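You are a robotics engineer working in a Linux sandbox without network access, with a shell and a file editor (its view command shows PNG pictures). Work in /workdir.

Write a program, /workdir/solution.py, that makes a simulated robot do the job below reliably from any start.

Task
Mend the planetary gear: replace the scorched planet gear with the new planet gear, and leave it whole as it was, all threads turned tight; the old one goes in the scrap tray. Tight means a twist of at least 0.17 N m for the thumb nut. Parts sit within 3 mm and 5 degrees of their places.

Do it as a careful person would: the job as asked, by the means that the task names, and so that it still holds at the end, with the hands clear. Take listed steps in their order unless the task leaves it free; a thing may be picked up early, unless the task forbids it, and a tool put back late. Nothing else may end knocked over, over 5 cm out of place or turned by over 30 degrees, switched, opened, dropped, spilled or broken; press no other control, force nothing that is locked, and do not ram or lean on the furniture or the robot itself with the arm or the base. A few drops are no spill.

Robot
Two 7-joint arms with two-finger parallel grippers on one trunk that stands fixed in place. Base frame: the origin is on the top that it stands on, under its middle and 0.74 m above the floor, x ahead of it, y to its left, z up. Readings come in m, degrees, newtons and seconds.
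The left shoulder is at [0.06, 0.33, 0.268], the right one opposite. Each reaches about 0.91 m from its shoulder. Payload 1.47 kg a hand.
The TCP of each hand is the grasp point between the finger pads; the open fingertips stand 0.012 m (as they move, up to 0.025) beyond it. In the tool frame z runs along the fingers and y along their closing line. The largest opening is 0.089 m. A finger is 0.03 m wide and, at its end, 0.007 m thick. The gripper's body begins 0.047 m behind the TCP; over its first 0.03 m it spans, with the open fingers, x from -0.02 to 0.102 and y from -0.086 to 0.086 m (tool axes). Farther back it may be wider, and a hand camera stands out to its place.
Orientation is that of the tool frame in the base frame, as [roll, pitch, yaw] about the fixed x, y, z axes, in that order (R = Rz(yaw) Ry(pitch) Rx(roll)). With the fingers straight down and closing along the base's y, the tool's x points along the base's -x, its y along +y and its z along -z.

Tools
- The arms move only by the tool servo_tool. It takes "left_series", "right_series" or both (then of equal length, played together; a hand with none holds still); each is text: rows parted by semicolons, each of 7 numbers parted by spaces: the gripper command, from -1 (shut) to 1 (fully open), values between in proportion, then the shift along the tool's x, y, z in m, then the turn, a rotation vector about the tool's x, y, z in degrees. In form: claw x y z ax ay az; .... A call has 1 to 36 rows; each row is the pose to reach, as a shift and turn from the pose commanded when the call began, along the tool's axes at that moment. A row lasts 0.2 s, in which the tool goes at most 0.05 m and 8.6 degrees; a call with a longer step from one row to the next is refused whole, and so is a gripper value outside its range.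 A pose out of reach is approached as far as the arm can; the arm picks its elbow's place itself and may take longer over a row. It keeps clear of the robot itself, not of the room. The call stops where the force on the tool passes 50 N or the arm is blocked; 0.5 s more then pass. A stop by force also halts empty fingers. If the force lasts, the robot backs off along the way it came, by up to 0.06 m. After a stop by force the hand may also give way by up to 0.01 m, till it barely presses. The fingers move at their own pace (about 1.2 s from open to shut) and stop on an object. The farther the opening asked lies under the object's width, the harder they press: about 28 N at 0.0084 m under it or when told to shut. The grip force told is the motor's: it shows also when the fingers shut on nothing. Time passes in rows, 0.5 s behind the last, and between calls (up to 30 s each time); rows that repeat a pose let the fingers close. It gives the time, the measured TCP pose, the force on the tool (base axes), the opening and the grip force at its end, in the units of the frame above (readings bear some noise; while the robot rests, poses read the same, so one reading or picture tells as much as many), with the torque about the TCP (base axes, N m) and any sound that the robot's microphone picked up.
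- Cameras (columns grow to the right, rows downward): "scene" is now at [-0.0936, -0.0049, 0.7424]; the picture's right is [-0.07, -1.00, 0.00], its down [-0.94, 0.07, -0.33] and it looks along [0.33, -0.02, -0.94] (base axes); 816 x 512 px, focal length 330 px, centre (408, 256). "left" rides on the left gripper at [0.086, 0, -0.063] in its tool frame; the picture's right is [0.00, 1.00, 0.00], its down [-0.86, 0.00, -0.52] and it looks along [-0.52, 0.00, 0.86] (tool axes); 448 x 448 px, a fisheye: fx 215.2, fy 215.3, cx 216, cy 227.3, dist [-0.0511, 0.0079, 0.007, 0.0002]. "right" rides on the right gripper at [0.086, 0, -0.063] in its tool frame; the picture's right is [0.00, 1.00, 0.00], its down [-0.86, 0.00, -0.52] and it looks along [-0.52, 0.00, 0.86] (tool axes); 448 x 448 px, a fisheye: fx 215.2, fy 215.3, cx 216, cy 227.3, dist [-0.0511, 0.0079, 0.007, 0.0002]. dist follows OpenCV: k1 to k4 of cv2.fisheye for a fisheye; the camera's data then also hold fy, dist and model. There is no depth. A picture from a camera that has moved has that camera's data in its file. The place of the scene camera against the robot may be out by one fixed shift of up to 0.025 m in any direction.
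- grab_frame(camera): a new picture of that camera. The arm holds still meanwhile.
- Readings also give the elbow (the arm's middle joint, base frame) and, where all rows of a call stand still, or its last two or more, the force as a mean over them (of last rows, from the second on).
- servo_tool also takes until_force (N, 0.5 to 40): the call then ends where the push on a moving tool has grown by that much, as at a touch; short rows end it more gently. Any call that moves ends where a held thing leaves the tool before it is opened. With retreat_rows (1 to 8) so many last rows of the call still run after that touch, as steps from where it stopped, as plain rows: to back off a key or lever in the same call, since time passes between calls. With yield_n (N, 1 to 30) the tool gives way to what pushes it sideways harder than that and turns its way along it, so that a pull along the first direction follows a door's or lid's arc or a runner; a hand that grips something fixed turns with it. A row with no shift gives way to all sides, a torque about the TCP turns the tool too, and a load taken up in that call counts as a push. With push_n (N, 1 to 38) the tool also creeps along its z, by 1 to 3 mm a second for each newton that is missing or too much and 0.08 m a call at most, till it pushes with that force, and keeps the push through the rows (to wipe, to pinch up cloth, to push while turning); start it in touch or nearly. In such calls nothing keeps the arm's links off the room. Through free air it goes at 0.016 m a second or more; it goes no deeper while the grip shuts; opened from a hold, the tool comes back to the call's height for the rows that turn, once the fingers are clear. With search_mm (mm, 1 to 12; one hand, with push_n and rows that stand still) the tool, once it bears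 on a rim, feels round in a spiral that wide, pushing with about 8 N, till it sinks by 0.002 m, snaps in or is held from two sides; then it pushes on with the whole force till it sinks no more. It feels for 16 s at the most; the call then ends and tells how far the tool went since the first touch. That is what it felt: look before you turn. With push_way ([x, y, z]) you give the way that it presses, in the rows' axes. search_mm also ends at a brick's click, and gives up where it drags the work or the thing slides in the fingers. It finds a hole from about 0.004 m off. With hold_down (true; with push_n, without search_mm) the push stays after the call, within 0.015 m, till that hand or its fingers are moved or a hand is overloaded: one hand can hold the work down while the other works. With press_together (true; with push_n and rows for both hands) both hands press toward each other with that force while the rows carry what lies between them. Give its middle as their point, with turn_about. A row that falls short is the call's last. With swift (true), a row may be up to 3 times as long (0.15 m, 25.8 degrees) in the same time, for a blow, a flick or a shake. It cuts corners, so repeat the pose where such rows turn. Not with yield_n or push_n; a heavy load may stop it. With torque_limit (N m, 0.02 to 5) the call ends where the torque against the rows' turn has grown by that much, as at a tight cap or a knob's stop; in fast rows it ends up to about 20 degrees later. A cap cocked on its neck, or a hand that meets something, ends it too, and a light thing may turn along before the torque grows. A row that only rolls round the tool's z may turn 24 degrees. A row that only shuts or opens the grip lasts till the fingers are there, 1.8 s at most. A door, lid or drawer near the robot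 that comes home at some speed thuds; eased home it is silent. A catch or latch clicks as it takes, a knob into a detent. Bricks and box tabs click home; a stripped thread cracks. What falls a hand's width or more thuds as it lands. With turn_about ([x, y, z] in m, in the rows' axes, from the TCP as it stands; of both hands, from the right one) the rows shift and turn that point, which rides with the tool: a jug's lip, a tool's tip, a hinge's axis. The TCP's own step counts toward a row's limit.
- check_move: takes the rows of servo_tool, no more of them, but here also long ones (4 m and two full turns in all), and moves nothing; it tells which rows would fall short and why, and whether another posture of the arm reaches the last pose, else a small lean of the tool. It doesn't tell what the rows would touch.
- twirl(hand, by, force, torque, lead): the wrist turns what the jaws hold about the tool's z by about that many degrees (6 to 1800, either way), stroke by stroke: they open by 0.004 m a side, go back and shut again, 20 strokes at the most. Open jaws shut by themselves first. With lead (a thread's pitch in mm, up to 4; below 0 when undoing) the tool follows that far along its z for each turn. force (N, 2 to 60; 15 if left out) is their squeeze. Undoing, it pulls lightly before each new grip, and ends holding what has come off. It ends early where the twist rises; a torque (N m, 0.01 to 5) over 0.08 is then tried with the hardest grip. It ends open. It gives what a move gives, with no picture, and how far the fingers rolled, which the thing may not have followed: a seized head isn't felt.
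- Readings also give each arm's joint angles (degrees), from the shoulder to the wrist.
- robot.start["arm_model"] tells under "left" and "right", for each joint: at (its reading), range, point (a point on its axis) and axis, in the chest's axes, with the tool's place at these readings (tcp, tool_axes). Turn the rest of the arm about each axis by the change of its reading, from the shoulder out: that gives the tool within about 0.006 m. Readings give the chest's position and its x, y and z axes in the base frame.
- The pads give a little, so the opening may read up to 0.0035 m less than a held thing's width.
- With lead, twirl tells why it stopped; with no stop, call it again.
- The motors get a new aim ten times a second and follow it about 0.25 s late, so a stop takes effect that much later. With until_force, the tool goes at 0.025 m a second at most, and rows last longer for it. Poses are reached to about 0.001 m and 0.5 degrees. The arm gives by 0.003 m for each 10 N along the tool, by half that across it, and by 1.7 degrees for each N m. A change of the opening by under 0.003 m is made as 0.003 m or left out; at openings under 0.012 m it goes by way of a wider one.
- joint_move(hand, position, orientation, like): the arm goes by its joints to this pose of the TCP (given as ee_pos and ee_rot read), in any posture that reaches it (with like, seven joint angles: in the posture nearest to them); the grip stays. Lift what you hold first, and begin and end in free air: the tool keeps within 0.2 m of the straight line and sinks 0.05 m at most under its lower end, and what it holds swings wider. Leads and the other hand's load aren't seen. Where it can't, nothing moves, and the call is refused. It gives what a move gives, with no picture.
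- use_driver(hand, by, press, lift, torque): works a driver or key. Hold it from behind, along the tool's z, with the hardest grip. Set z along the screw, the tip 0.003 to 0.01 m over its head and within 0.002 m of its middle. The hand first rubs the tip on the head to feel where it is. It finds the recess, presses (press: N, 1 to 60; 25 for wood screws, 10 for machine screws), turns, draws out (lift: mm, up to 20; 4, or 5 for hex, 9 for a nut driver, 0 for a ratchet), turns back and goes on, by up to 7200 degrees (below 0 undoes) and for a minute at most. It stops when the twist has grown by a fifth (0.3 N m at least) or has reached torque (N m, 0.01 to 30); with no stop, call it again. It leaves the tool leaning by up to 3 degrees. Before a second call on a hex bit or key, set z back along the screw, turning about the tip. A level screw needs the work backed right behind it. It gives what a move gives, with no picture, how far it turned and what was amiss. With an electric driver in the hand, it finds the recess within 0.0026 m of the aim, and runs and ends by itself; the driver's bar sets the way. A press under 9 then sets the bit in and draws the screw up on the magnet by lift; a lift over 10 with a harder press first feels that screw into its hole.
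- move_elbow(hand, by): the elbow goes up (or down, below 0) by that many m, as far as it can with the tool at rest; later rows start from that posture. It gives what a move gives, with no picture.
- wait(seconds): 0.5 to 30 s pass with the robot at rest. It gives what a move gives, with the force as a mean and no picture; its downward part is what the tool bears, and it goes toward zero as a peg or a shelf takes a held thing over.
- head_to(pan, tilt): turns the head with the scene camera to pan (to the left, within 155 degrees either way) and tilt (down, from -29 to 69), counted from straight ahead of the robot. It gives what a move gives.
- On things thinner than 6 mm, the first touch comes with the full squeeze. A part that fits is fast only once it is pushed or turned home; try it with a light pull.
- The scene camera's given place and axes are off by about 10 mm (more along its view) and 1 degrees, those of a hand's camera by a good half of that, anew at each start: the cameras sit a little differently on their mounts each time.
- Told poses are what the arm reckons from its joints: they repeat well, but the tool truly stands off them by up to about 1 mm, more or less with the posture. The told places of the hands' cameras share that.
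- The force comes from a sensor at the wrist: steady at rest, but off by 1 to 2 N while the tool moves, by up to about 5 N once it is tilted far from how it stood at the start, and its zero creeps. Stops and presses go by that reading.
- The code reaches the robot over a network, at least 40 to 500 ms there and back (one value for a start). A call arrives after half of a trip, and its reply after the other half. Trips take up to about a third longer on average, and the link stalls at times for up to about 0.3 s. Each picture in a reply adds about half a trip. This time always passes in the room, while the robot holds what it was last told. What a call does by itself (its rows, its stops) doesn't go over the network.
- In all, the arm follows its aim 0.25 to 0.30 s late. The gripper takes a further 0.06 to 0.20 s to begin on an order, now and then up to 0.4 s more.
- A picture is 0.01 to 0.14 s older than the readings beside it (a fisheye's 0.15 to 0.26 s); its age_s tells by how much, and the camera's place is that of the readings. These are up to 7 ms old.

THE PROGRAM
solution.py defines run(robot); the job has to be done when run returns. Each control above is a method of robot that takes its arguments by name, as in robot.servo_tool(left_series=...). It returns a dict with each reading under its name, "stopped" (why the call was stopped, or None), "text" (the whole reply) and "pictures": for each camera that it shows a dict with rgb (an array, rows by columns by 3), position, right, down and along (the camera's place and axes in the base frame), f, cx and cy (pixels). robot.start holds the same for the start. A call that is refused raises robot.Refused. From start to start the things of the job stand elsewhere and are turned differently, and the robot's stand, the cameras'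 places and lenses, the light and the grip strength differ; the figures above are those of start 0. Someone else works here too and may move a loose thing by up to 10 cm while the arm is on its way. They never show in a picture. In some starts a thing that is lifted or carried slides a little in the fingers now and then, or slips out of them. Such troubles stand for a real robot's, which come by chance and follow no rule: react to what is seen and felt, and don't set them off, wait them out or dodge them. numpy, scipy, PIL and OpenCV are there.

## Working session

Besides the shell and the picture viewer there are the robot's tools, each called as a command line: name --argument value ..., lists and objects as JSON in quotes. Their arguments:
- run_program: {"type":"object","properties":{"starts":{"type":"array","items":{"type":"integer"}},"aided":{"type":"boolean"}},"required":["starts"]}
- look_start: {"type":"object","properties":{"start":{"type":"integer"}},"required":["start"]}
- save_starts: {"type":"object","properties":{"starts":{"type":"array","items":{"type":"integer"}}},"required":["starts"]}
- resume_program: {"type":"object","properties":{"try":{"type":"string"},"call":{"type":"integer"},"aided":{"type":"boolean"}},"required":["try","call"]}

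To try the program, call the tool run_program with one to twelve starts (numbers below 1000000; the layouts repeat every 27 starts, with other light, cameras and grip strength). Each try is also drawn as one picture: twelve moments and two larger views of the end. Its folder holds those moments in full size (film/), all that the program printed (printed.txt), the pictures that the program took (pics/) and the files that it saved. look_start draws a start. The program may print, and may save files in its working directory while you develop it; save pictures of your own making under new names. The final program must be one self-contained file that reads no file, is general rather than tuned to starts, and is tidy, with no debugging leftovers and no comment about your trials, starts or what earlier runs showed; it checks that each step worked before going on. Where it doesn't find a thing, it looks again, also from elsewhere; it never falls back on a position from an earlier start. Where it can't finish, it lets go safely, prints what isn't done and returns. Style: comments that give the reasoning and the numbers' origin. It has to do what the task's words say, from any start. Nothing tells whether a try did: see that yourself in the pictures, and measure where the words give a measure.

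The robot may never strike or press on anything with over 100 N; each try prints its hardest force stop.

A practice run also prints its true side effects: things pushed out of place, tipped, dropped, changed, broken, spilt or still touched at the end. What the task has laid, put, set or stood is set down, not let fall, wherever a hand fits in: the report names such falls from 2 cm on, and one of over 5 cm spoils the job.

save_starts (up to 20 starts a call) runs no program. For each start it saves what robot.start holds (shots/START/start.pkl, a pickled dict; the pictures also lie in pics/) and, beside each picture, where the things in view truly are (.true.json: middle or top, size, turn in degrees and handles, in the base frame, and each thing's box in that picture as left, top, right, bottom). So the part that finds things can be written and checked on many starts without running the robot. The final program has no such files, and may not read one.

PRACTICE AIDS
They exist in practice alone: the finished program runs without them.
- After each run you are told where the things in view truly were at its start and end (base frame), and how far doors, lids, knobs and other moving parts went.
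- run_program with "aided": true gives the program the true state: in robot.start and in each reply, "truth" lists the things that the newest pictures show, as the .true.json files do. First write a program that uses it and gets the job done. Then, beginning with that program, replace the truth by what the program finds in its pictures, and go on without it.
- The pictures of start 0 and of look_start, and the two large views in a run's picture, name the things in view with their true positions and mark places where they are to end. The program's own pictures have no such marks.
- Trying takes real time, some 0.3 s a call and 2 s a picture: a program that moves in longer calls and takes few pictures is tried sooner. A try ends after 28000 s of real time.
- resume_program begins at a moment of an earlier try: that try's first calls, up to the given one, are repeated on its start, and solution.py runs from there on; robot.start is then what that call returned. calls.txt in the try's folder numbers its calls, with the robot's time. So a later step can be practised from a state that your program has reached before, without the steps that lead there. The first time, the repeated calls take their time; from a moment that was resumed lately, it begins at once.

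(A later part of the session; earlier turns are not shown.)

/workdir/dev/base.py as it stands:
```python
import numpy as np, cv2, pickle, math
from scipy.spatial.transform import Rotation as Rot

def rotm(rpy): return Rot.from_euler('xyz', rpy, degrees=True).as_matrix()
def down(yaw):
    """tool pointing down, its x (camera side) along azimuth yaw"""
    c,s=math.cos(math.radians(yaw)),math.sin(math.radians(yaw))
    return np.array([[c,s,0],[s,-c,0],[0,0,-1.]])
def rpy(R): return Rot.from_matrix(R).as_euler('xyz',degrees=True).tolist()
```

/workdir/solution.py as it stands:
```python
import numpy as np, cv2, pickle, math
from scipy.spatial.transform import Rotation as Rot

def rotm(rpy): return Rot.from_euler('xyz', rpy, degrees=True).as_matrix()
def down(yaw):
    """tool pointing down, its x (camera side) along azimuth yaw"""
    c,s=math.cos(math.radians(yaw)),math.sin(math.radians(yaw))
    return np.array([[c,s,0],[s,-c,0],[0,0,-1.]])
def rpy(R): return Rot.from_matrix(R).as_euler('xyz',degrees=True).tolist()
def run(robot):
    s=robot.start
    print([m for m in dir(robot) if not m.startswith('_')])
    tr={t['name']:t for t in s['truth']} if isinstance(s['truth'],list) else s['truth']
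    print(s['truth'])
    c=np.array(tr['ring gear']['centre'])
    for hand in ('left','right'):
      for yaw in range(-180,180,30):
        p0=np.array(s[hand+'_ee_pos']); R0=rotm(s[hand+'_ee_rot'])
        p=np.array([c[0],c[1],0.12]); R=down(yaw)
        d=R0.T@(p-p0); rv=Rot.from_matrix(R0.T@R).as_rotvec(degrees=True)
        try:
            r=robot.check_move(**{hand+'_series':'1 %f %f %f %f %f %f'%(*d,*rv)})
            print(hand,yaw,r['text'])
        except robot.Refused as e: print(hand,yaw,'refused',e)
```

run_program --starts '[4]' --aided true

```text
start 4: the program ran to its end; ended at 3 s after 24 calls; force stops 0; side effects: none; picture: runs/003_start4/film.png
truly, at the start (base frame, m): ring gear middle [0.155, 0.035, 0.022], turned 0.0 degrees; planet gear middle [0.2, 0.035, 0.026], turned 10.0 degrees; planet gear middle [0.133, 0.074, 0.026], turned 130.0 degrees; planet gear middle [0.097, -0.091, 0.012], turned -69.0 degrees; sun gear middle [0.155, 0.035, 0.045], turned 0.0 degrees; planet carrier middle [0.166, 0.035, 0.049], turned -90.0 degrees; thumb nut middle [0.2, 0.035, 0.056], turned -90.0 degrees; thumb nut middle [0.133, 0.074, 0.056], turned -90.0 degrees; thumb nut middle [0.132, -0.004, 0.056], turned -90.0 degrees; hand wheel middle [0.155, 0.035, 0.078], turned 0.0 degrees; scorched planet gear middle [0.132, -0.004, 0.026], turned -110.0 degrees; scrap top [0.104, -0.211, 0.004], turned -169.0 degrees; leaflet middle [0.436, 0.068, 0.133], turned -106.0 degrees; scrap tray middle [0.104, -0.211, 0.012], turned -169.0 degrees
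truly, at the end (base frame, m): ring gear middle [0.155, 0.035, 0.022], turned 0.0 degrees; planet gear middle [0.2, 0.035, 0.026], turned 10.0 degrees; planet gear middle [0.133, 0.074, 0.026], turned 130.0 degrees; planet gear middle [0.097, -0.091, 0.012], turned -69.0 degrees; sun gear middle [0.155, 0.035, 0.045], turned 0.0 degrees; planet carrier middle [0.166, 0.035, 0.049], turned -90.0 degrees; thumb nut middle [0.2, 0.035, 0.056], turned -90.0 degrees; thumb nut middle [0.133, 0.074, 0.056], turned -90.0 degrees; thumb nut middle [0.132, -0.004, 0.056], turned -90.0 degrees; hand wheel middle [0.155, 0.035, 0.078], turned 0.0 degrees; scorched planet gear middle [0.132, -0.004, 0.026], turned -110.0 degrees; scrap top [0.104, -0.211, 0.004], turned -169.0 degrees; leaflet middle [0.436, 0.068, 0.133], turned -106.0 degrees; scrap tray middle [0.104, -0.211, 0.012], turned -169.0 degrees
aw': -90.0, 'tilt': 0, 'foot_top_z': [0.039, 0.059]}, {'name': 'thumb nut', 'centre': [0.2, 0.035, 0.056], 'size': [0.023, 0.023, 0.022], 'yaw': -90.0, 'tilt': 0, 'foot_top_z': [0.045, 0.067]}, {'name': 'thumb nut', 'centre': [0.133, 0.074, 0.056], 'size': [0.023, 0.023, 0.022], 'yaw': -90.0, 'tilt': 0, 'foot_top_z': [0.045, 0.067]}, {'name': 'thumb nut', 'centre': [0.132, -0.004, 0.056], 'size': [0.023, 0.023, 0.022], 'yaw': -90.0, 'tilt': 0, 'foot_top_z': [0.045, 0.067]}, {'name': 'hand wheel', 'centre': [0.155, 0.035, 0.078], 'size': [0.039, 0.039, 0.027], 'yaw': 0.0, 'tilt': 0, 'foot_top_z': [0.064, 0.091]}, {'name': 'scorched planet gear', 'centre': [0.132, -0.004, 0.026], 'size': [0.05, 0.049, 0.024], 'yaw': -110.0, 'tilt': 0, 'foot_top_z': [0.014, 0.038]}, {'name': 'scrap', 'top': [0.104, -0.211, 0.004], 'size': [0.114, 0.089], 'yaw': -169.0}, {'name': 'leaflet', 'centre':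 [0.436, 0.068, 0.133], 'size': [0.42, 0.193, 0.265], 'yaw': -106.0, 'tilt': 0, 'foot_top_z': [0.0, 0.265]}, {'name': 'scrap tray', 'centre': [0.104, -0.211, 0.012], 'size': [0.12, 0.095, 0.024], 'yaw': -169.0, 'tilt': 0, 'foot_top_z': [0.0, 0.024]}]
left -180 every row is in reach
left -150 every row is in reach
left -120 every row is in reach
left -90 every row is in reach
left -60 every row is in reach
left -30 every row is in reach
left 0 left hand would fall short: row 1 (row 1: joint 2, 7 at its end (1 is at the shoulder); short by 0.101 m and 57.0 degrees; another posture of the arm reaches the last pose)
left 30 left hand would fall short: row 1 (row 1: joint 2, 7 at its end (1 is at the shoulder); short by 0.051 m and 25.0 degrees; another posture of the arm reaches the last pose)
left 60 every row is in reach
left 90 every row is in reach
left 120 every row is in reach
left 150 every row is in reach
right -180 every row is in reach
right -150 every row is in reach
right -120 every row is in reach
right -90 every row is in reach
right -60 every row is in reach
right -30 right hand would fall short: row 1 (row 1: joint 2, 7 at its end (1 is at the shoulder); short by 0.07 m and 27.0 degrees; another posture of the arm reaches the last pose)
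right 0 right hand would fall short: row 1 (row 1: joint 2, 7 at its end (1 is at the shoulder); short by 0.136 m and 63.0 degrees; another posture of the arm reaches the last pose)
right 30 every row is in reach
right 60 every row is in reach
right 90 every row is in reach
right 120 every row is in reach
right 150 every row is in reach
```

```bash
cd /workdir; ls runs/* ; head -c 600 runs/003_start4/printed.txt; head -5 runs/003_start4/calls.txt; python3 -c "
import cv2
im=cv2.imread('runs/003_start4/film.png');print(im.shape)"; ls runs/003_start4/film
```

```text
calls.txt
film
film.png
pics
printed.txt
solution.py
['Refused', 'start']
[{'name': 'ring gear', 'centre': [0.155, 0.035, 0.022], 'size': [0.157, 0.158, 0.016], 'yaw': 0.0, 'tilt': 0, 'foot_top_z': [0.014, 0.03]}, {'name': 'planet gear', 'centre': [0.2, 0.035, 0.026], 'size': [0.05, 0.049, 0.024], 'yaw': 10.0, 'tilt': 0, 'foot_top_z': [0.014, 0.038]}, {'name': 'planet gear', 'centre': [0.133, 0.074, 0.026], 'size': [0.05, 0.049, 0.024], 'yaw': 130.0, 'tilt': 0, 'foot_top_z': [0.014, 0.038]}, {'name': 'planet gear', 'centre': [0.097, -0.091, 0.012], 'size': [0.05, 0.049, 0.024], 'yaw': -69.0, 'tilt': 0, 'foot_top_z': [0.0, 0.024]}, {'name': 'sun 1 0.1 s check_move
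2 0.2 s check_move
3 0.4 s check_move
4 0.5 s check_move
5 0.6 s check_move
(1000, 1280, 3)
00_0s.png
01_0s.png
02_0s.png
03_0s.png
04_0s.png
05_0s.png
06_3s.png
07_3s.png
08_3s.png
09_3s.png
10_3s.png
11_3s.png
```

View /workdir/runs/003_start4/film.png

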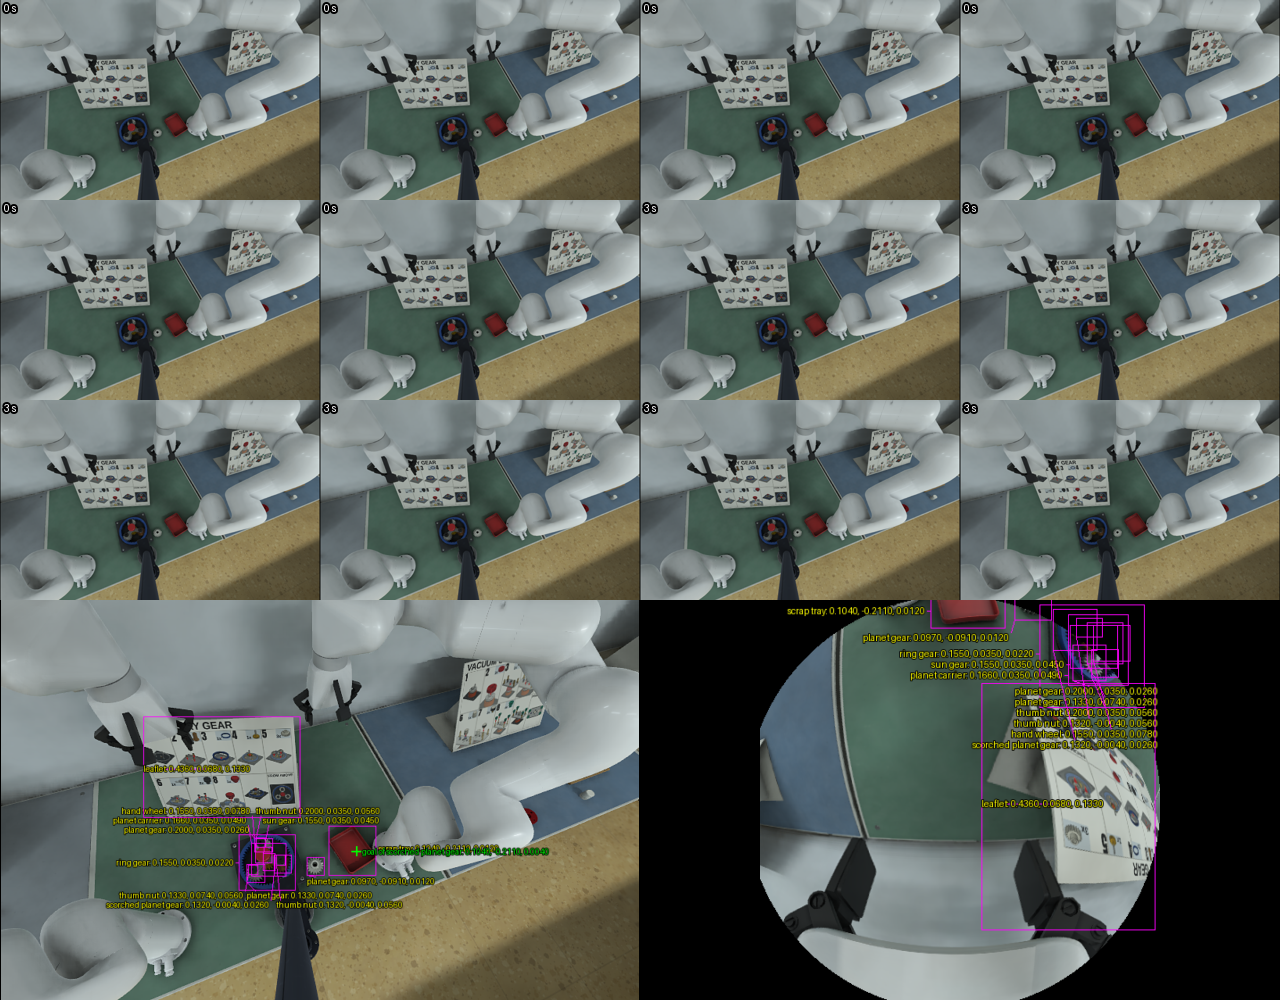

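```bash
cd /workdir; cat >> dev/base.py <<'E'

class Arm:
    def __init__(s, robot, hand):
        s.robot, s.hand = robot, hand
        s.last = robot.start
        s.grip = 1.0
    @property
    def p(s): return np.array(s.last[s.hand+'_ee_pos'])
    @property
    def R(s): return rotm(s.last[s.hand+'_ee_rot'])
    def rd(s,k): return s.last[s.hand+'_'+k]
    def servo(s, rows, **kw):
        txt='; '.join(' '.join('%.5f'%v for v in r) for r in rows)
        s.last=s.robot.servo_tool(**{s.hand+'_series':txt}, **kw)
        return s.last
    def goto(s,p,R=None,grip=None,step=0.04,astep=8,hold=0,**kw):
        if grip is not None: s.grip=grip
        R=s.R if R is None else R
        while True:
            d=s.R.T@(np.array(p)-s.p); rv=Rot.from_matrix(s.R.T@R).as_rotvec(degrees=True)
            n=max(1,math.ceil(np.linalg.norm(d)/step),math.ceil(np.linalg.norm(rv)/astep))
            m=min(n,36-hold)
            rows=[[s.grip,*(d*k/n),*(rv*k/n)] for k in range(1,m+1)]
            rows+=[rows[-1]]*hold
            r=s.servo(rows,**kw)
            if m==n or r['stopped']: return r
    def show(s,tag=''):
        print(tag,'t=%.1f'%s.last['t'],s.rd('ee_pos'),s.rd('ee_rot'),'F',s.rd('ft_force'),'T',s.rd('torque'),'gap',s.rd('finger_gap'),s.rd('finger_force'),'q',s.rd('joint angles'),s.last['stopped'])
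def snap(robot,cam,name):
    r=robot.grab_frame(camera=cam)
    pickle.dump({k:v for k,v in r.items()},open(name+'.pkl','wb'))
    cv2.imwrite(name+'.png',r['pictures'][cam]['rgb'][...,::-1])
    return r
def truth(r,name): return [t for t in r['truth'] if t['name']==name]
E
cat dev/base.py > solution.py; cat >> solution.py <<'E'
def run(robot):
    s=robot.start
    c=np.array(truth(s,'ring gear')[0]['centre'])
    L=Arm(robot,'left'); A=Arm(robot,'right')
    L.goto([0.33,0.3,0.33]); L.show()
    print(L.last['text'], L.last['pictures'].keys())
    A.goto([0.2,-0.05,0.3],down(-90)); A.show()
    A.goto([c[0],c[1],0.2],down(-90)); A.show()
    snap(robot,'right','a1')
    A.goto([c[0],c[1],0.13],down(-90)); A.show()
    snap(robot,'right','a2')
    snap(robot,'scene','a3')
    # side view
    z=np.array([-0.6,-1,-0.2]); z/=np.linalg.norm(z); x=np.array([0,0,1.]); x-=z*(x@z); x/=np.linalg.norm(x)
    z=np.array([0,0,-1.])
    L.goto([0.25,0.25,0.2],down(60)@Rot.from_euler('y',-35,degrees=True).as_matrix()); L.show()
    snap(robot,'left','a4')
    A.goto([c[0],c[1]-0.03,0.13],down(-90)); A.show()
    A.goto([c[0],c[1]-0.09,0.06],down(-90)@Rot.from_euler('y',-20,degrees=True).as_matrix()); A.show()
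    snap(robot,'right','a5')
    snap(robot,'left','a6')
E
```

```text
(no output)
```

run_program --starts '[19]' --aided true

```text
start 19: the program ran to its end; ended at 12 s after 13 calls; force stops 0; side effects: none; picture: runs/004_start19/film.png
truly, at the start (base frame, m): ring gear middle [0.155, 0.035, 0.022], turned 0.0 degrees; planet gear middle [0.2, 0.035, 0.026], turned 10.0 degrees; planet gear middle [0.133, 0.074, 0.026], turned 130.0 degrees; planet gear middle [0.221, -0.125, 0.012], turned -88.0 degrees; sun gear middle [0.155, 0.035, 0.045], turned 0.0 degrees; planet carrier middle [0.166, 0.035, 0.049], turned -90.0 degrees; thumb nut middle [0.2, 0.035, 0.056], turned -90.0 degrees; thumb nut middle [0.133, 0.074, 0.056], turned -90.0 degrees; thumb nut middle [0.132, -0.004, 0.056], turned -90.0 degrees; hand wheel middle [0.155, 0.035, 0.078], turned 0.0 degrees; scorched planet gear middle [0.132, -0.004, 0.026], turned -110.0 degrees; scrap top [0.04, -0.17, 0.004], turned -65.0 degrees; leaflet middle [0.454, 0.001, 0.133], turned -104.0 degrees
truly, at the end (base frame, m): ring gear middle [0.155, 0.035, 0.022], turned 0.0 degrees; planet gear middle [0.2, 0.035, 0.026], turned 10.0 degrees; planet gear middle [0.133, 0.074, 0.026], turned 130.0 degrees; planet gear middle [0.221, -0.125, 0.012], turned -88.0 degrees; sun gear middle [0.155, 0.035, 0.045], turned 0.0 degrees; planet carrier middle [0.166, 0.035, 0.049], turned -90.0 degrees; thumb nut middle [0.2, 0.035, 0.056], turned -90.0 degrees; thumb nut middle [0.133, 0.074, 0.056], turned -90.0 degrees; thumb nut middle [0.132, -0.004, 0.056], turned -90.0 degrees; hand wheel middle [0.155, 0.035, 0.078], turned 0.0 degrees; scorched planet gear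 middle [0.132, -0.004, 0.026], turned -110.0 degrees; scrap top [0.04, -0.17, 0.004], turned -65.0 degrees; scrap tray middle [0.04, -0.17, 0.012], turned -65.0 degrees; leaflet middle [0.454, 0.001, 0.133], turned -104.0 degrees
 t=1.6 [0.3294, 0.3004, 0.3302] [-179.8, 0.2, 180.0] F [-0.2, -0.1, 0.1] T [0.01, -0.03, 0.01] gap 0.0888 0.1 q [32.4, -43.7, -17.2, 134.7, -11.7, 87.4, -159.7] None
t: 1.6
left_ee_pos: [0.3294, 0.3004, 0.3302]
left_ee_rot: [-179.8, 0.2, 180.0]
left_ft_force: [-0.2, -0.1, 0.1]
left_torque: [0.01, -0.03, 0.01]
left_finger_gap: 0.0888
left_finger_force: 0.1
left_joint angles: [32.4, -43.7, -17.2, 134.7, -11.7, 87.4, -159.7]
left_elbow: [-0.072, 0.432, 0.515]
right_ee_pos: [0.404, -0.2251, 0.2694]
right_ee_rot: [180.0, 0.0, 180.0]
right_ft_force: [0.0, 0.1, -0.1]
right_torque: [0.0, 0.0, 0.0]
right_finger_gap: 0.0888
right_finger_force: 0.1
right_joint angles: [77.1, -37.1, -47.8, 130.9, -27.3, 77.6, -137.9]
right_elbow: [0.065, -0.4837, 0.5231]
left joints allow a turn about the tool's z of: [100.0, -360.0]
chest position: [-0.0, 0.0, 0.2678]
chest axes: [[1.0, 0.0001, 0.0], [-0.0001, 1.0, 0.0], [0.0, 0.0, 1.0]]
head pan, tilt: [0.8, 64.1] dict_keys([])
 t=4.6 [0.1999, -0.0502, 0.3003] [-179.8, -0.1, -89.8] F [-0.1, 0.2, 0.2] T [-0.02, -0.01, 0.0] gap 0.0888 0.0 q [128.0, -51.5, -42.9, 132.3, -32.4, 90.4, -172.4] None
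 t=5.9 [0.1557, 0.0354, 0.1998] [-179.9, -0.2, -90.1] F [-0.1, 0.1, 0.0] T [-0.02, -0.01, 0.0] gap 0.0888 0.0 q [150.2, -41.8, -64.3, 135.2, -39.4, 71.3, -161.9] None
 t=7.0 [0.1542, 0.0353, 0.1307] [179.5, 0.2, -90.0] F [-0.3, 0.1, 0.2] T [-0.01, -0.03, 0.0] gap 0.0888 0.0 q [154.6, -39.4, -75.7, 141.2, -44.9, 59.4, -160.3] None
 t=9.8 [0.282, 0.2688, 0.2525] [-169.5, 21.2, 111.4] F [-0.6, 0.1, -0.4] T [-0.06, -0.07, 0.04] gap 0.0888 0.1 q [97.8, -115.8, -41.4, 148.9, -47.6, 114.6, -175.4] None
 t=10.7 [0.1553, 0.0057, 0.1292] [-180.0, 0.5, -90.0] F [-0.1, 0.0, 0.2] T [0.0, 0.0, 0.0] gap 0.0888 0.0 q [146.1, -42.6, -69.6, 146.9, -46.8, 60.4, -159.7] None
 t=11.9 [0.1546, -0.0562, 0.0603] [-179.8, 19.5, -90.0] F [0.0, 0.5, -0.3] T [-0.06, 0.01, 0.01] gap 0.0888 0.0 q [119.3, -48.9, -79.1, 171.8, -84.1, 33.0, -152.3] None
```

```bash
cd /workdir; ls runs/004_start19 runs/004_start19/pics; cat > dev/mont.py <<'E'
import sys,cv2,numpy as np
# mont.py out scale cols file[:x0,y0,x1,y1] ...
out,sc,cols=sys.argv[1],float(sys.argv[2]),int(sys.argv[3])
ims=[]
for a in sys.argv[4:]:
    f,*c=a.split(':')
    im=cv2.imread(f)
    if c:
        x0,y0,x1,y1=map(int,c[0].split(','));im=im[y0:y1,x0:x1]
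    ims.append(cv2.resize(im,None,fx=sc,fy=sc,interpolation=cv2.INTER_CUBIC if sc>1 else cv2.INTER_AREA))
H=max(i.shape[0] for i in ims);W=max(i.shape[1] for i in ims)
ims=[np.pad(i,((0,H-i.shape[0]),(0,W-i.shape[1]),(0,0))) for i in ims]
while len(ims)%cols: ims.append(np.zeros_like(ims[0]))
cv2.imwrite(out,np.vstack([np.hstack(ims[i:i+cols]) for i in range(0,len(ims),cols)]))
E
d=runs/004_start19; python3 dev/mont.py pics/a.png 1.5 2 $d/a1.png $d/a2.png $d/a5.png $d/a6.png
```

```text
runs/004_start19:
a1.pkl
a1.png
a2.pkl
a2.png
a3.pkl
a3.png
a4.pkl
a4.png
a5.pkl
a5.png
a6.pkl
a6.png
calls.txt
film
film.png
pics
printed.txt
solution.py

runs/004_start19/pics:
000_left.json
000_left.png
000_right.json
000_right.png
000_scene.json
000_scene.png
005_right.json
005_right.png
007_right.json
007_right.png
008_scene.json
008_scene.png
010_left.json
010_left.png
013_right.json
013_right.png
014_left.json
014_left.png
```

View /workdir/pics/a.png

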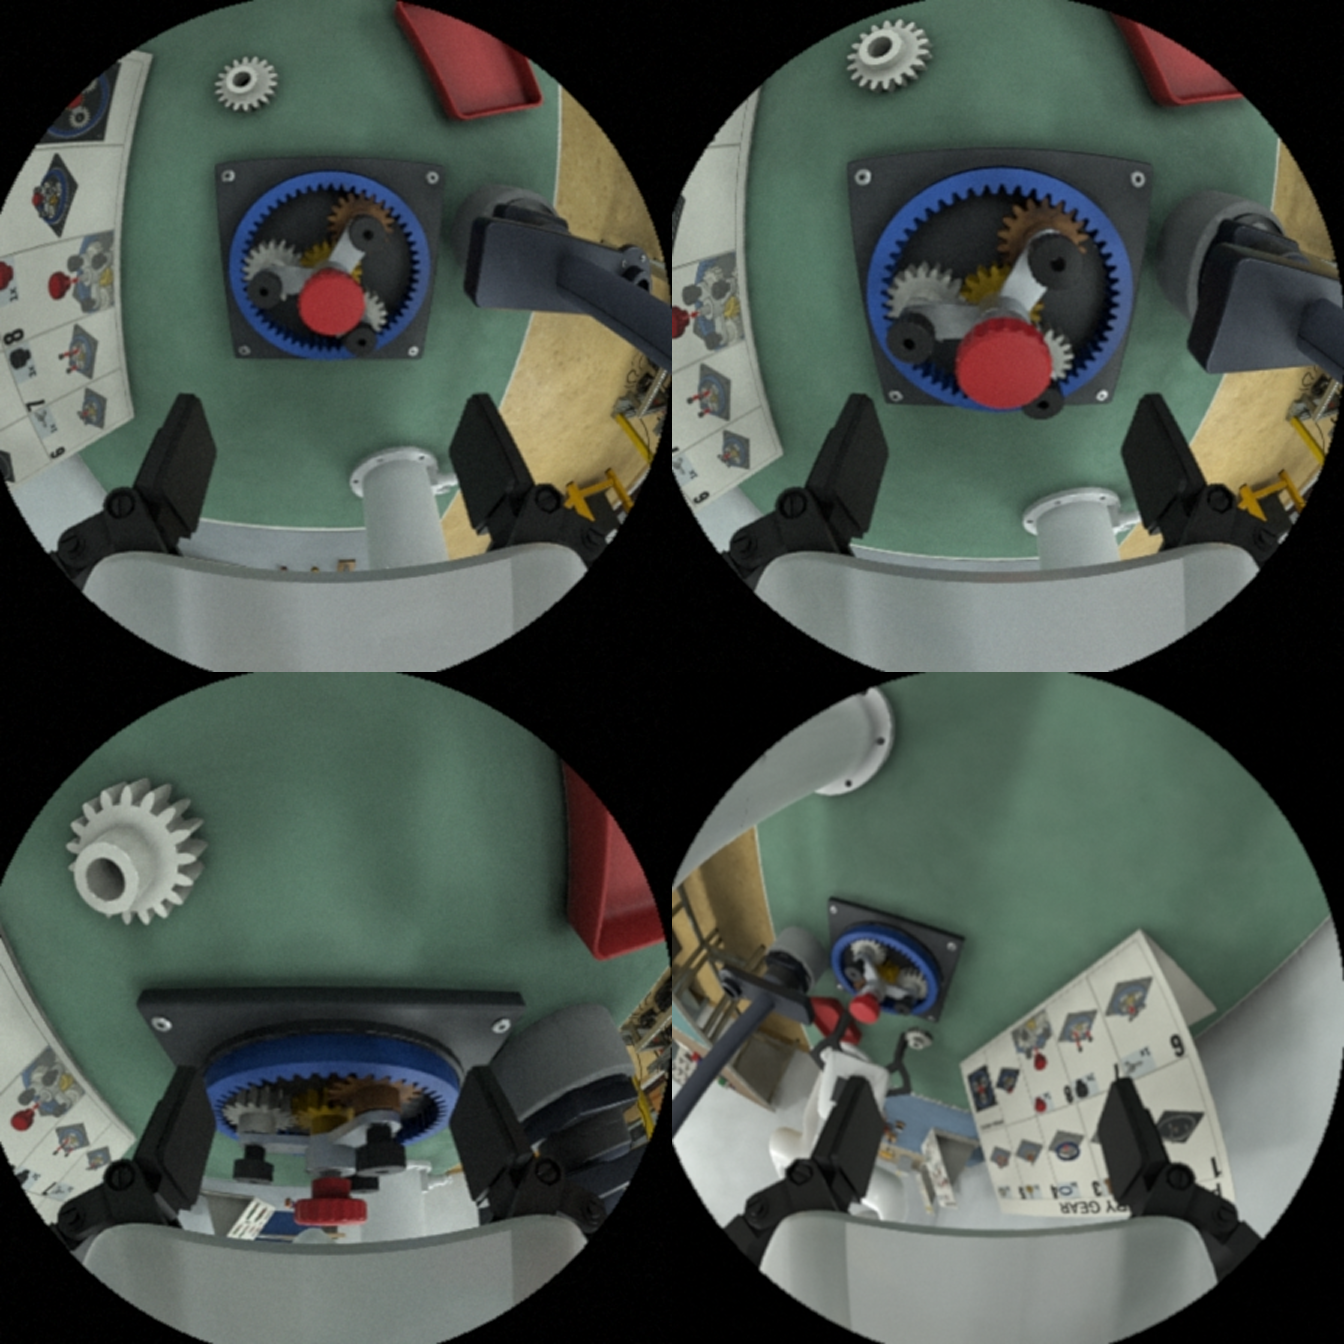

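```bash
cd /workdir; d=runs/004_start19; python3 dev/mont.py pics/a.png 5 1 $d/a5.png:120,230,320,390
```

```text
(no output)
```

View /workdir/pics/a.png

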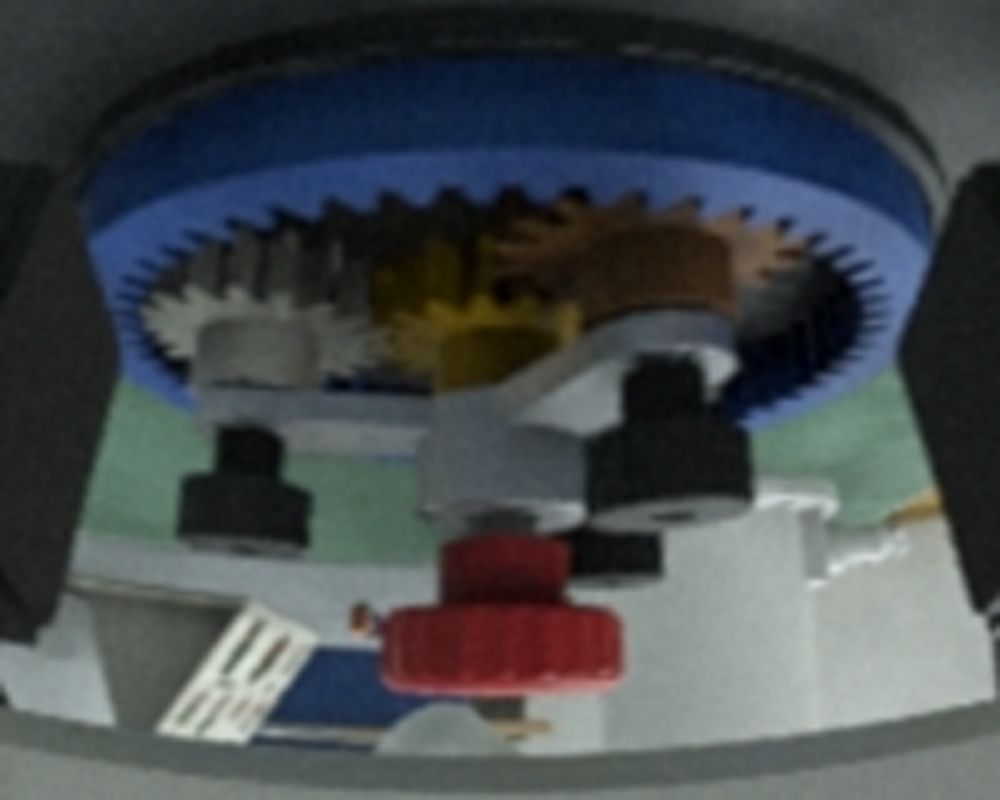

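```bash
cd /workdir; cat >> dev/base.py <<'E'

def fk(model,q):
    T=np.eye(4); pts=[]; axs=[]
    for pt,ax,a,q0 in zip(model['point'],model['axis'],q,model['at']):
        pt=np.array(pt); ax=np.array(ax)/np.linalg.norm(ax)
        pts.append(T[:3,:3]@pt+T[:3,3]); axs.append(T[:3,:3]@ax)
        R=Rot.from_rotvec(ax*math.radians(a-q0)).as_matrix()
        S=np.eye(4); S[:3,:3]=R; S[:3,3]=pt-R@pt
        T=T@S
    up=np.array([0,0,0.268])
    return T[:3,:3]@np.array(model['tcp'])+T[:3,3]+up, T[:3,:3]@np.array(model['tool_axes']).T, np.array(pts)+up, np.array(axs)
class Cam:
    def __init__(s,pic):
        s.pic=pic; s.p=np.array(pic['position'],float); s.R=np.array([pic['right'],pic['down'],pic['along']],float).T
        s.fish=pic.get('model')=='fisheye'; s.f=np.array([pic['f'],pic.get('fy',pic['f'])]); s.c=np.array([pic['cx'],pic['cy']]); s.k=np.array(pic.get('dist',[0,0,0,0]))
    def proj(s,P):
        q=(np.asarray(P,float)-s.p)@s.R
        if not s.fish: return q[...,:2]/q[...,2:]*s.f+s.c
        r=np.hypot(q[...,0],q[...,1])+1e-12; t=np.arctan2(r,q[...,2]); t2=t*t
        td=t*(1+t2*(s.k[0]+t2*(s.k[1]+t2*(s.k[2]+t2*s.k[3]))))
        return q[...,:2]*(td/r)[...,None]*s.f+s.c
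    def ray(s,uv):
        m=(np.asarray(uv,float)-s.c)/s.f
        if not s.fish:
            d=np.concatenate([m,np.ones_like(m[...,:1])],-1)
        else:
            td=np.hypot(m[...,0],m[...,1])+1e-12; t=td.copy()
            for _ in range(12):
                t2=t*t; t=td/(1+t2*(s.k[0]+t2*(s.k[1]+t2*(s.k[2]+t2*s.k[3]))))
            d=np.concatenate([m*(np.sin(t)/td)[...,None],np.cos(t)[...,None]],-1)
        d=d@s.R.T
        return d/np.linalg.norm(d,axis=-1,keepdims=True)
    def onz(s,uv,z):
        d=s.ray(uv); return s.p+d*((z-s.p[2])/d[...,2])[...,None]
def tri(obs):
    A=np.zeros((3,3));b=np.zeros(3)
    for c,uv in obs:
        d=c.ray(uv); M=np.eye(3)-np.outer(d,d); A+=M;b+=M@c.p
    return np.linalg.solve(A,b)
E
cat dev/base.py > solution.py; cat >> solution.py <<'E'
def run(robot):
    s=robot.start
    c=np.array(truth(s,'ring gear')[0]['centre'])
    L=Arm(robot,'left'); A=Arm(robot,'right')
    L.goto([0.33,0.35,0.33])
    A.goto([0.25,-0.1,0.3],down(120)); A.show()
    A.goto([c[0]+0.02,c[1],0.2],down(60)); A.show()
    A.goto([c[0],c[1],0.2],down(0)); A.show()
    snap(robot,'right','a1')
    A.goto([c[0],c[1],0.12],down(0),grip=0.3); A.show()
    snap(robot,'right','a2')
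    A.goto([c[0],c[1],0.096],down(0)); A.show()
    A.goto([c[0],c[1],0.096],down(0),hold=2); A.show()
    snap(robot,'right','a3')
    A.goto(A.p,grip=-1,hold=3); A.show()
    snap(robot,'right','a4')
    for k in range(8):
        A.servo([[-1,0,0,-0.002,0,0,0]]*3); A.show()
    A.goto(A.p+[0,0,0.03]); A.show()
    r=snap(robot,'right','a5')
    print(truth(r,'hand wheel'),truth(r,'sun gear'))
    A.goto([c[0]+0.03,c[1]-0.05,0.15]); A.show()
    snap(robot,'right','a6')
    A.goto([c[0]-0.02,c[1]-0.04,0.115]); A.show()
    snap(robot,'right','a7')
    A.goto([0.22,0.0,0.2],down(0)); A.show()
    A.goto([0.22,0.05,0.2],down(0)@Rot.from_euler('x',-60,degrees=True).as_matrix()); A.show()
    snap(robot,'left','a8')
    snap(robot,'scene','a9')
E
```

```text
(no output)
```

run_program --starts '[19]' --aided true

```text
start 19: the program ran to its end; ended at 30 s after 30 calls; force stops 0; side effects: pg knob is still touched; picture: runs/005_start19/film.png
truly, at the start (base frame, m): ring gear middle [0.155, 0.035, 0.022], turned 0.0 degrees; planet gear middle [0.2, 0.035, 0.026], turned 10.0 degrees; planet gear middle [0.133, 0.074, 0.026], turned 130.0 degrees; planet gear middle [0.221, -0.125, 0.012], turned -88.0 degrees; sun gear middle [0.155, 0.035, 0.045], turned 0.0 degrees; planet carrier middle [0.166, 0.035, 0.049], turned -90.0 degrees; thumb nut middle [0.2, 0.035, 0.056], turned -90.0 degrees; thumb nut middle [0.133, 0.074, 0.056], turned -90.0 degrees; thumb nut middle [0.132, -0.004, 0.056], turned -90.0 degrees; hand wheel middle [0.155, 0.035, 0.078], turned 0.0 degrees; scorched planet gear middle [0.132, -0.004, 0.026], turned -110.0 degrees; scrap top [0.04, -0.17, 0.004], turned -65.0 degrees; leaflet middle [0.454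, 0.001, 0.133], turned -104.0 degrees
truly, at the end (base frame, m): ring gear middle [0.155, 0.035, 0.022], turned 0.0 degrees; planet gear middle [0.2, 0.035, 0.026], turned 10.0 degrees; planet gear middle [0.133, 0.074, 0.026], turned 130.0 degrees; planet gear middle [0.221, -0.125, 0.012], turned -88.0 degrees; sun gear middle [0.155, 0.035, 0.045], turned 0.0 degrees; planet carrier middle [0.166, 0.035, 0.049], turned -90.0 degrees; thumb nut middle [0.2, 0.035, 0.056], turned -90.0 degrees; thumb nut middle [0.133, 0.074, 0.056], turned -90.0 degrees; thumb nut middle [0.132, -0.004, 0.056], turned -90.0 degrees; hand wheel middle [0.219, 0.034, 0.19], turned 1.0 degrees; scorched planet gear middle [0.132, -0.004, 0.026], turned -110.0 degrees; scrap top [0.04, -0.17, 0.004], turned -65.0 degrees; leaflet middle [0.454, 0.001, 0.133], turned -104.0 degrees; scrap tray middle [0.04, -0.17, 0.012], turned -65.0 degrees
0.1557, 0.0353, 0.0962] [-179.9, 0.3, -0.2] F [-0.1, 0.1, 0.4] T [-0.01, -0.03, 0.0] gap 0.0389 27.4 q [56.0, -4.8, 19.3, 146.4, 3.2, 38.2, 73.0] None
 t=15.4 [0.1554, 0.0351, 0.0968] [-179.8, 0.3, -0.2] F [0.0, 0.6, -2.3] T [0.02, -0.04, 0.0] gap 0.0389 26.7 q [56.0, -5.0, 19.3, 146.5, 3.3, 38.2, 72.9] None
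 t=16.6 [0.1554, 0.0362, 0.1001] [179.9, 0.3, -0.2] F [-0.1, 0.1, -0.2] T [-0.04, -0.02, 0.0] gap 0.0389 27.3 q [56.0, -5.2, 19.4, 145.9, 3.1, 39.2, 73.1] None
 t=17.7 [0.1555, 0.036, 0.1018] [179.9, 0.3, -0.2] F [0.0, 0.0, -0.3] T [-0.02, -0.01, 0.0] gap 0.0389 27.5 q [56.0, -5.4, 19.4, 145.8, 3.2, 39.6, 73.0] None
 t=18.9 [0.1554, 0.0359, 0.1037] [179.9, 0.3, -0.2] F [-0.1, 0.0, -0.2] T [-0.03, -0.02, 0.0] gap 0.0389 27.2 q [56.0, -5.7, 19.4, 145.7, 3.3, 40.0, 72.9] None
 t=20.1 [0.1556, 0.0357, 0.1061] [179.9, 0.3, -0.2] F [-0.1, -0.1, -0.1] T [0.0, -0.02, 0.0] gap 0.0389 27.1 q [56.0, -6.1, 19.4, 145.6, 3.5, 40.4, 72.8] None
 t=21.2 [0.1555, 0.0356, 0.1079] [179.9, 0.3, -0.2] F [0.1, 0.1, -0.1] T [-0.02, 0.02, 0.0] gap 0.0389 27.2 q [56.0, -6.4, 19.4, 145.5, 3.6, 40.8, 72.7] None
 t=22.4 [0.1556, 0.0356, 0.1097] [179.9, 0.3, -0.2] F [0.1, 0.0, -0.2] T [-0.01, 0.0, 0.0] gap 0.0389 27.1 q [56.0, -6.7, 19.4, 145.4, 3.7, 41.1, 72.7] None
 t=23.6 [0.1552, 0.0358, 0.1116] [179.9, 0.3, -0.2] F [0.1, 0.0, -0.1] T [0.0, 0.01, 0.0] gap 0.0389 27.8 q [56.0, -6.9, 19.3, 145.3, 3.8, 41.5, 72.6] None
 t=24.3 [0.1555, 0.0346, 0.1413] [179.9, 0.3, -0.2] F [0.0, -0.1, -0.4] T [0.01, 0.01, 0.0] gap 0.0389 27.1 q [56.1, -11.0, 19.0, 143.5, 5.2, 47.3, 71.4] None
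[{'name': 'hand wheel', 'centre': [0.155, 0.035, 0.123], 'size': [0.039, 0.039, 0.027], 'yaw': 0.0, 'tilt': 1, 'foot_top_z': [0.109, 0.137]}] [{'name': 'sun gear', 'centre': [0.155, 0.035, 0.045], 'size': [0.05, 0.049, 0.062], 'yaw': 0.0, 'tilt': 0, 'foot_top_z': [0.014, 0.076]}]
 t=25.4 [0.1849, -0.0148, 0.1503] [179.9, 0.3, -0.3] F [-0.2, 0.0, 0.0] T [-0.03, -0.03, -0.01] gap 0.0389 27.0 q [53.9, -19.7, 14.3, 149.7, 6.6, 49.8, 63.3] None
 t=26.5 [0.1353, -0.0049, 0.1153] [179.9, 0.2, -0.2] F [0.1, 0.0, 0.0] T [0.01, 0.02, 0.01] gap 0.0389 27.0 q [57.0, -16.7, 20.4, 153.4, 8.8, 42.8, 70.4] None
 t=27.9 [0.2198, 0.0001, 0.2006] [-179.9, -0.2, -0.2] F [0.0, 0.1, -0.1] T [-0.02, 0.0, 0.0] gap 0.0389 27.1 q [52.9, -18.5, 10.7, 140.2, 3.9, 57.9, 61.2] None
 t=30.1 [0.2195, 0.0497, 0.199] [119.7, -0.1, 0.2] F [0.1, -0.3, -0.4] T [0.0, 0.02, -0.01] gap 0.0389 26.8 q [65.3, 41.8, 16.2, 73.1, -20.4, 126.4, 80.9] None
```

```bash
cd /workdir; d=runs/005_start19; head -10 $d/printed.txt; python3 dev/mont.py pics/a.png 1.6 3 $d/a2.png:70,90,370,390 $d/a3.png:70,90,370,390 $d/a4.png:70,90,370,390 $d/a5.png:70,90,370,390 $d/a6.png:70,90,370,390 $d/a7.png:70,90,370,390
```

```text
 t=4.3 [0.2501, -0.0997, 0.3001] [180.0, -0.1, 119.9] F [0.5, -0.2, 0.1] T [0.02, 0.05, 0.0] gap 0.0888 0.1 q [68.0, -36.9, -13.1, 136.7, -7.9, 79.6, -61.0] None
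 t=6.6 [0.1741, 0.0354, 0.1992] [179.8, 0.0, 60.1] F [-0.2, 0.1, -0.4] T [-0.01, 0.0, 0.01] gap 0.0888 0.1 q [62.4, -14.9, 9.9, 137.2, 2.7, 57.6, 10.4] None
 t=8.7 [0.1557, 0.034, 0.2006] [-180.0, 0.1, -0.2] F [-0.1, 0.0, -0.2] T [0.0, 0.0, -0.01] gap 0.0888 0.1 q [57.5, -16.8, 16.7, 138.2, 5.8, 58.1, 70.7] None
 t=10.0 [0.1556, 0.0349, 0.12] [-180.0, 0.0, 0.1] F [0.4, 0.2, 0.2] T [-0.01, 0.02, 0.01] gap 0.058 0.1 q [56.5, -8.4, 18.9, 145.1, 3.9, 42.9, 72.3] None
 t=10.9 [0.1539, 0.0347, 0.0962] [-179.9, -0.1, 0.3] F [0.3, 0.0, 0.3] T [0.01, 0.04, 0.0] gap 0.058 0.1 q [56.2, -5.1, 19.6, 146.7, 2.6, 38.1, 73.4] None
 t=12.1 [0.1557, 0.0353, 0.0961] [-179.9, 0.3, -0.2] F [0.0, 0.0, 0.1] T [0.0, -0.01, 0.0] gap 0.058 0.1 q [56.0, -4.8, 19.3, 146.4, 3.1, 38.2, 73.0] None
 t=14.1 [0.1557, 0.0353, 0.0962] [-179.9, 0.3, -0.2] F [-0.1, 0.1, 0.4] T [-0.01, -0.03, 0.0] gap 0.0389 27.4 q [56.0, -4.8, 19.3, 146.4, 3.2, 38.2, 73.0] None
 t=15.4 [0.1554, 0.0351, 0.0968] [-179.8, 0.3, -0.2] F [0.0, 0.6, -2.3] T [0.02, -0.04, 0.0] gap 0.0389 26.7 q [56.0, -5.0, 19.3, 146.5, 3.3, 38.2, 72.9] None
 t=16.6 [0.1554, 0.0362, 0.1001] [179.9, 0.3, -0.2] F [-0.1, 0.1, -0.2] T [-0.04, -0.02, 0.0] gap 0.0389 27.3 q [56.0, -5.2, 19.4, 145.9, 3.1, 39.2, 73.1] None
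 t=17.7 [0.1555, 0.036, 0.1018] [179.9, 0.3, -0.2] F [0.0, 0.0, -0.3] T [-0.02, -0.01, 0.0] gap 0.0389 27.5 q [56.0, -5.4, 19.4, 145.8, 3.2, 39.6, 73.0] None
```

View /workdir/pics/a.png

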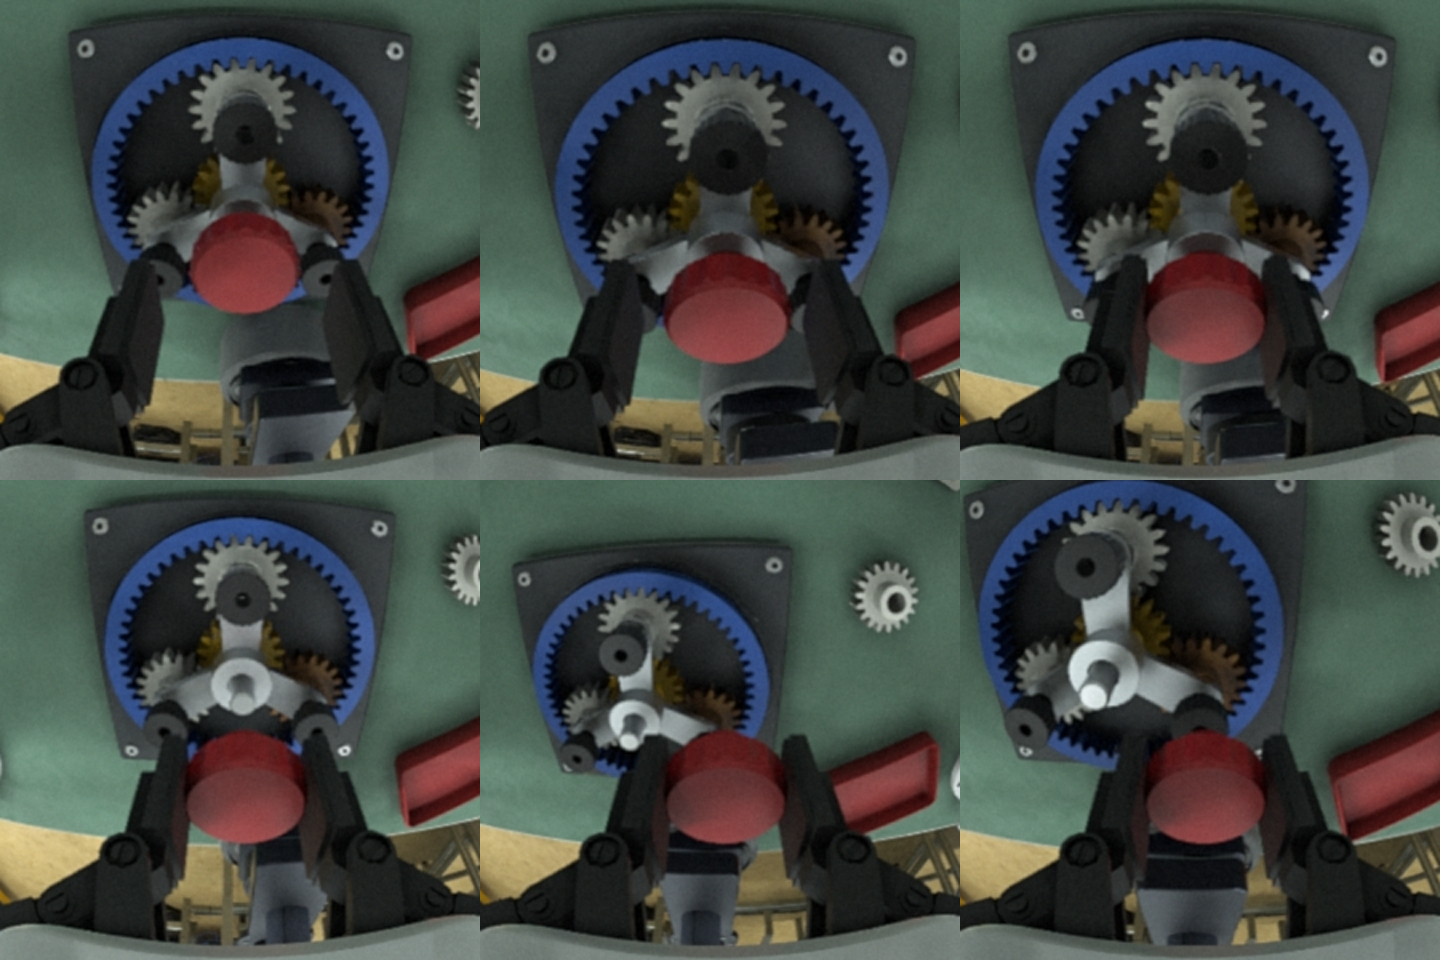

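```bash
cd /workdir; d=runs/005_start19; python3 dev/mont.py pics/a.png 7 2 $d/a7.png:125,180,195,250 $d/a5.png:185,190,255,260
```

```text
(no output)
```

View /workdir/pics/a.png

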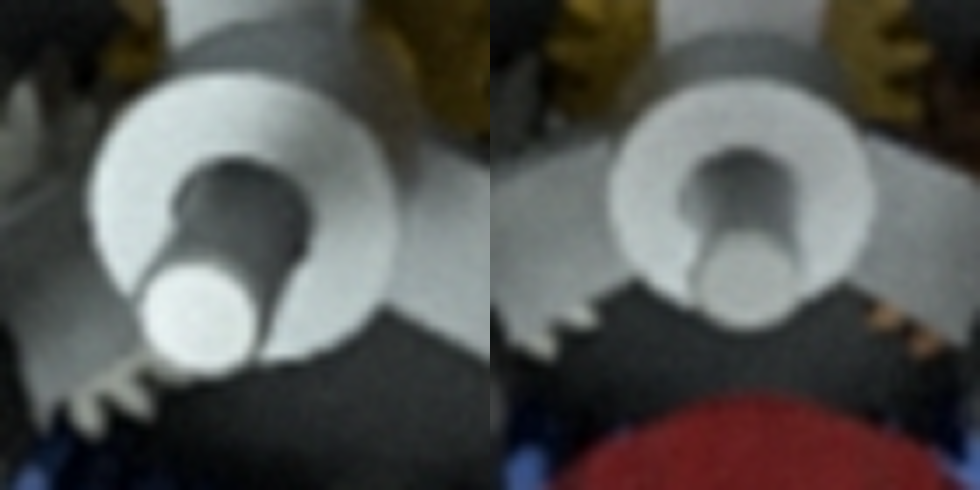

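```bash
cd /workdir; cat >> dev/base.py <<'E'
def G(gap): return gap/0.089*2-1
def pt(r,*names):
    for t in r['truth']:
        if t['name'] in names: print('   T',t['name'],t['centre'],t['yaw'],t.get('tilt'),t.get('foot_top_z'))
def tail(r): 
    ls=r['text'].split('\n')
    return [l for l in ls if not (l.startswith(('left_','right_','chest','head','t:')))]
E
cat dev/base.py > solution.py; cat >> solution.py <<'E'
def run(robot):
    s=robot.start
    c=np.array(truth(s,'ring gear')[0]['centre'])
    L=Arm(robot,'left'); A=Arm(robot,'right')
    L.goto([0.33,0.45,0.33])
    A.goto([0.25,-0.1,0.3],down(120))
    A.goto([0.2,0.2,0.15],down(0))
    for gap in (0.089,0.06,0.04,0.023,0.0):
        A.goto([0.2,0.2,0.035],down(0),grip=G(gap),hold=4)
        A.goto([0.2,0.2,0.0],down(0),until_force=2,step=0.002); A.show('touch'); print(tail(A.last))
    A.goto([0.2,0.2,0.15],down(0))
    A.goto([c[0],c[1],0.15],down(0),grip=G(0.055))
    A.goto([c[0],c[1],0.096],down(0),hold=2); A.show()
    A.goto(A.p,grip=-1,hold=1); A.show()
    A.goto(A.p+[0,0,0.05],step=0.01); A.show()
    A.goto([0.24,0.2,0.14]); A.goto([0.24,0.2,0.04])
    A.goto([0.24,0.2,0.02],until_force=2,step=0.002); A.show('set')
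    A.goto(A.p,grip=G(0.055),hold=1); A.show()
    A.goto(A.p+[0,0,0.1])
    r=snap(robot,'right','a1'); pt(r,'hand wheel')
    n=c+[0.045,0,0]
    A.goto([n[0],n[1],0.12],down(0),grip=G(0.035))
    A.goto([n[0],n[1],0.077],down(0),hold=2); A.show()
    r=snap(robot,'right','a2')
    for k in range(3):
        A.last=robot.twirl(hand='right',by=-720,lead=-1,force=25); A.show('twirl'); print(tail(A.last))
        r=snap(robot,'right','b%d'%k); pt(r,'thumb nut')
E
```

```text
(no output)
```

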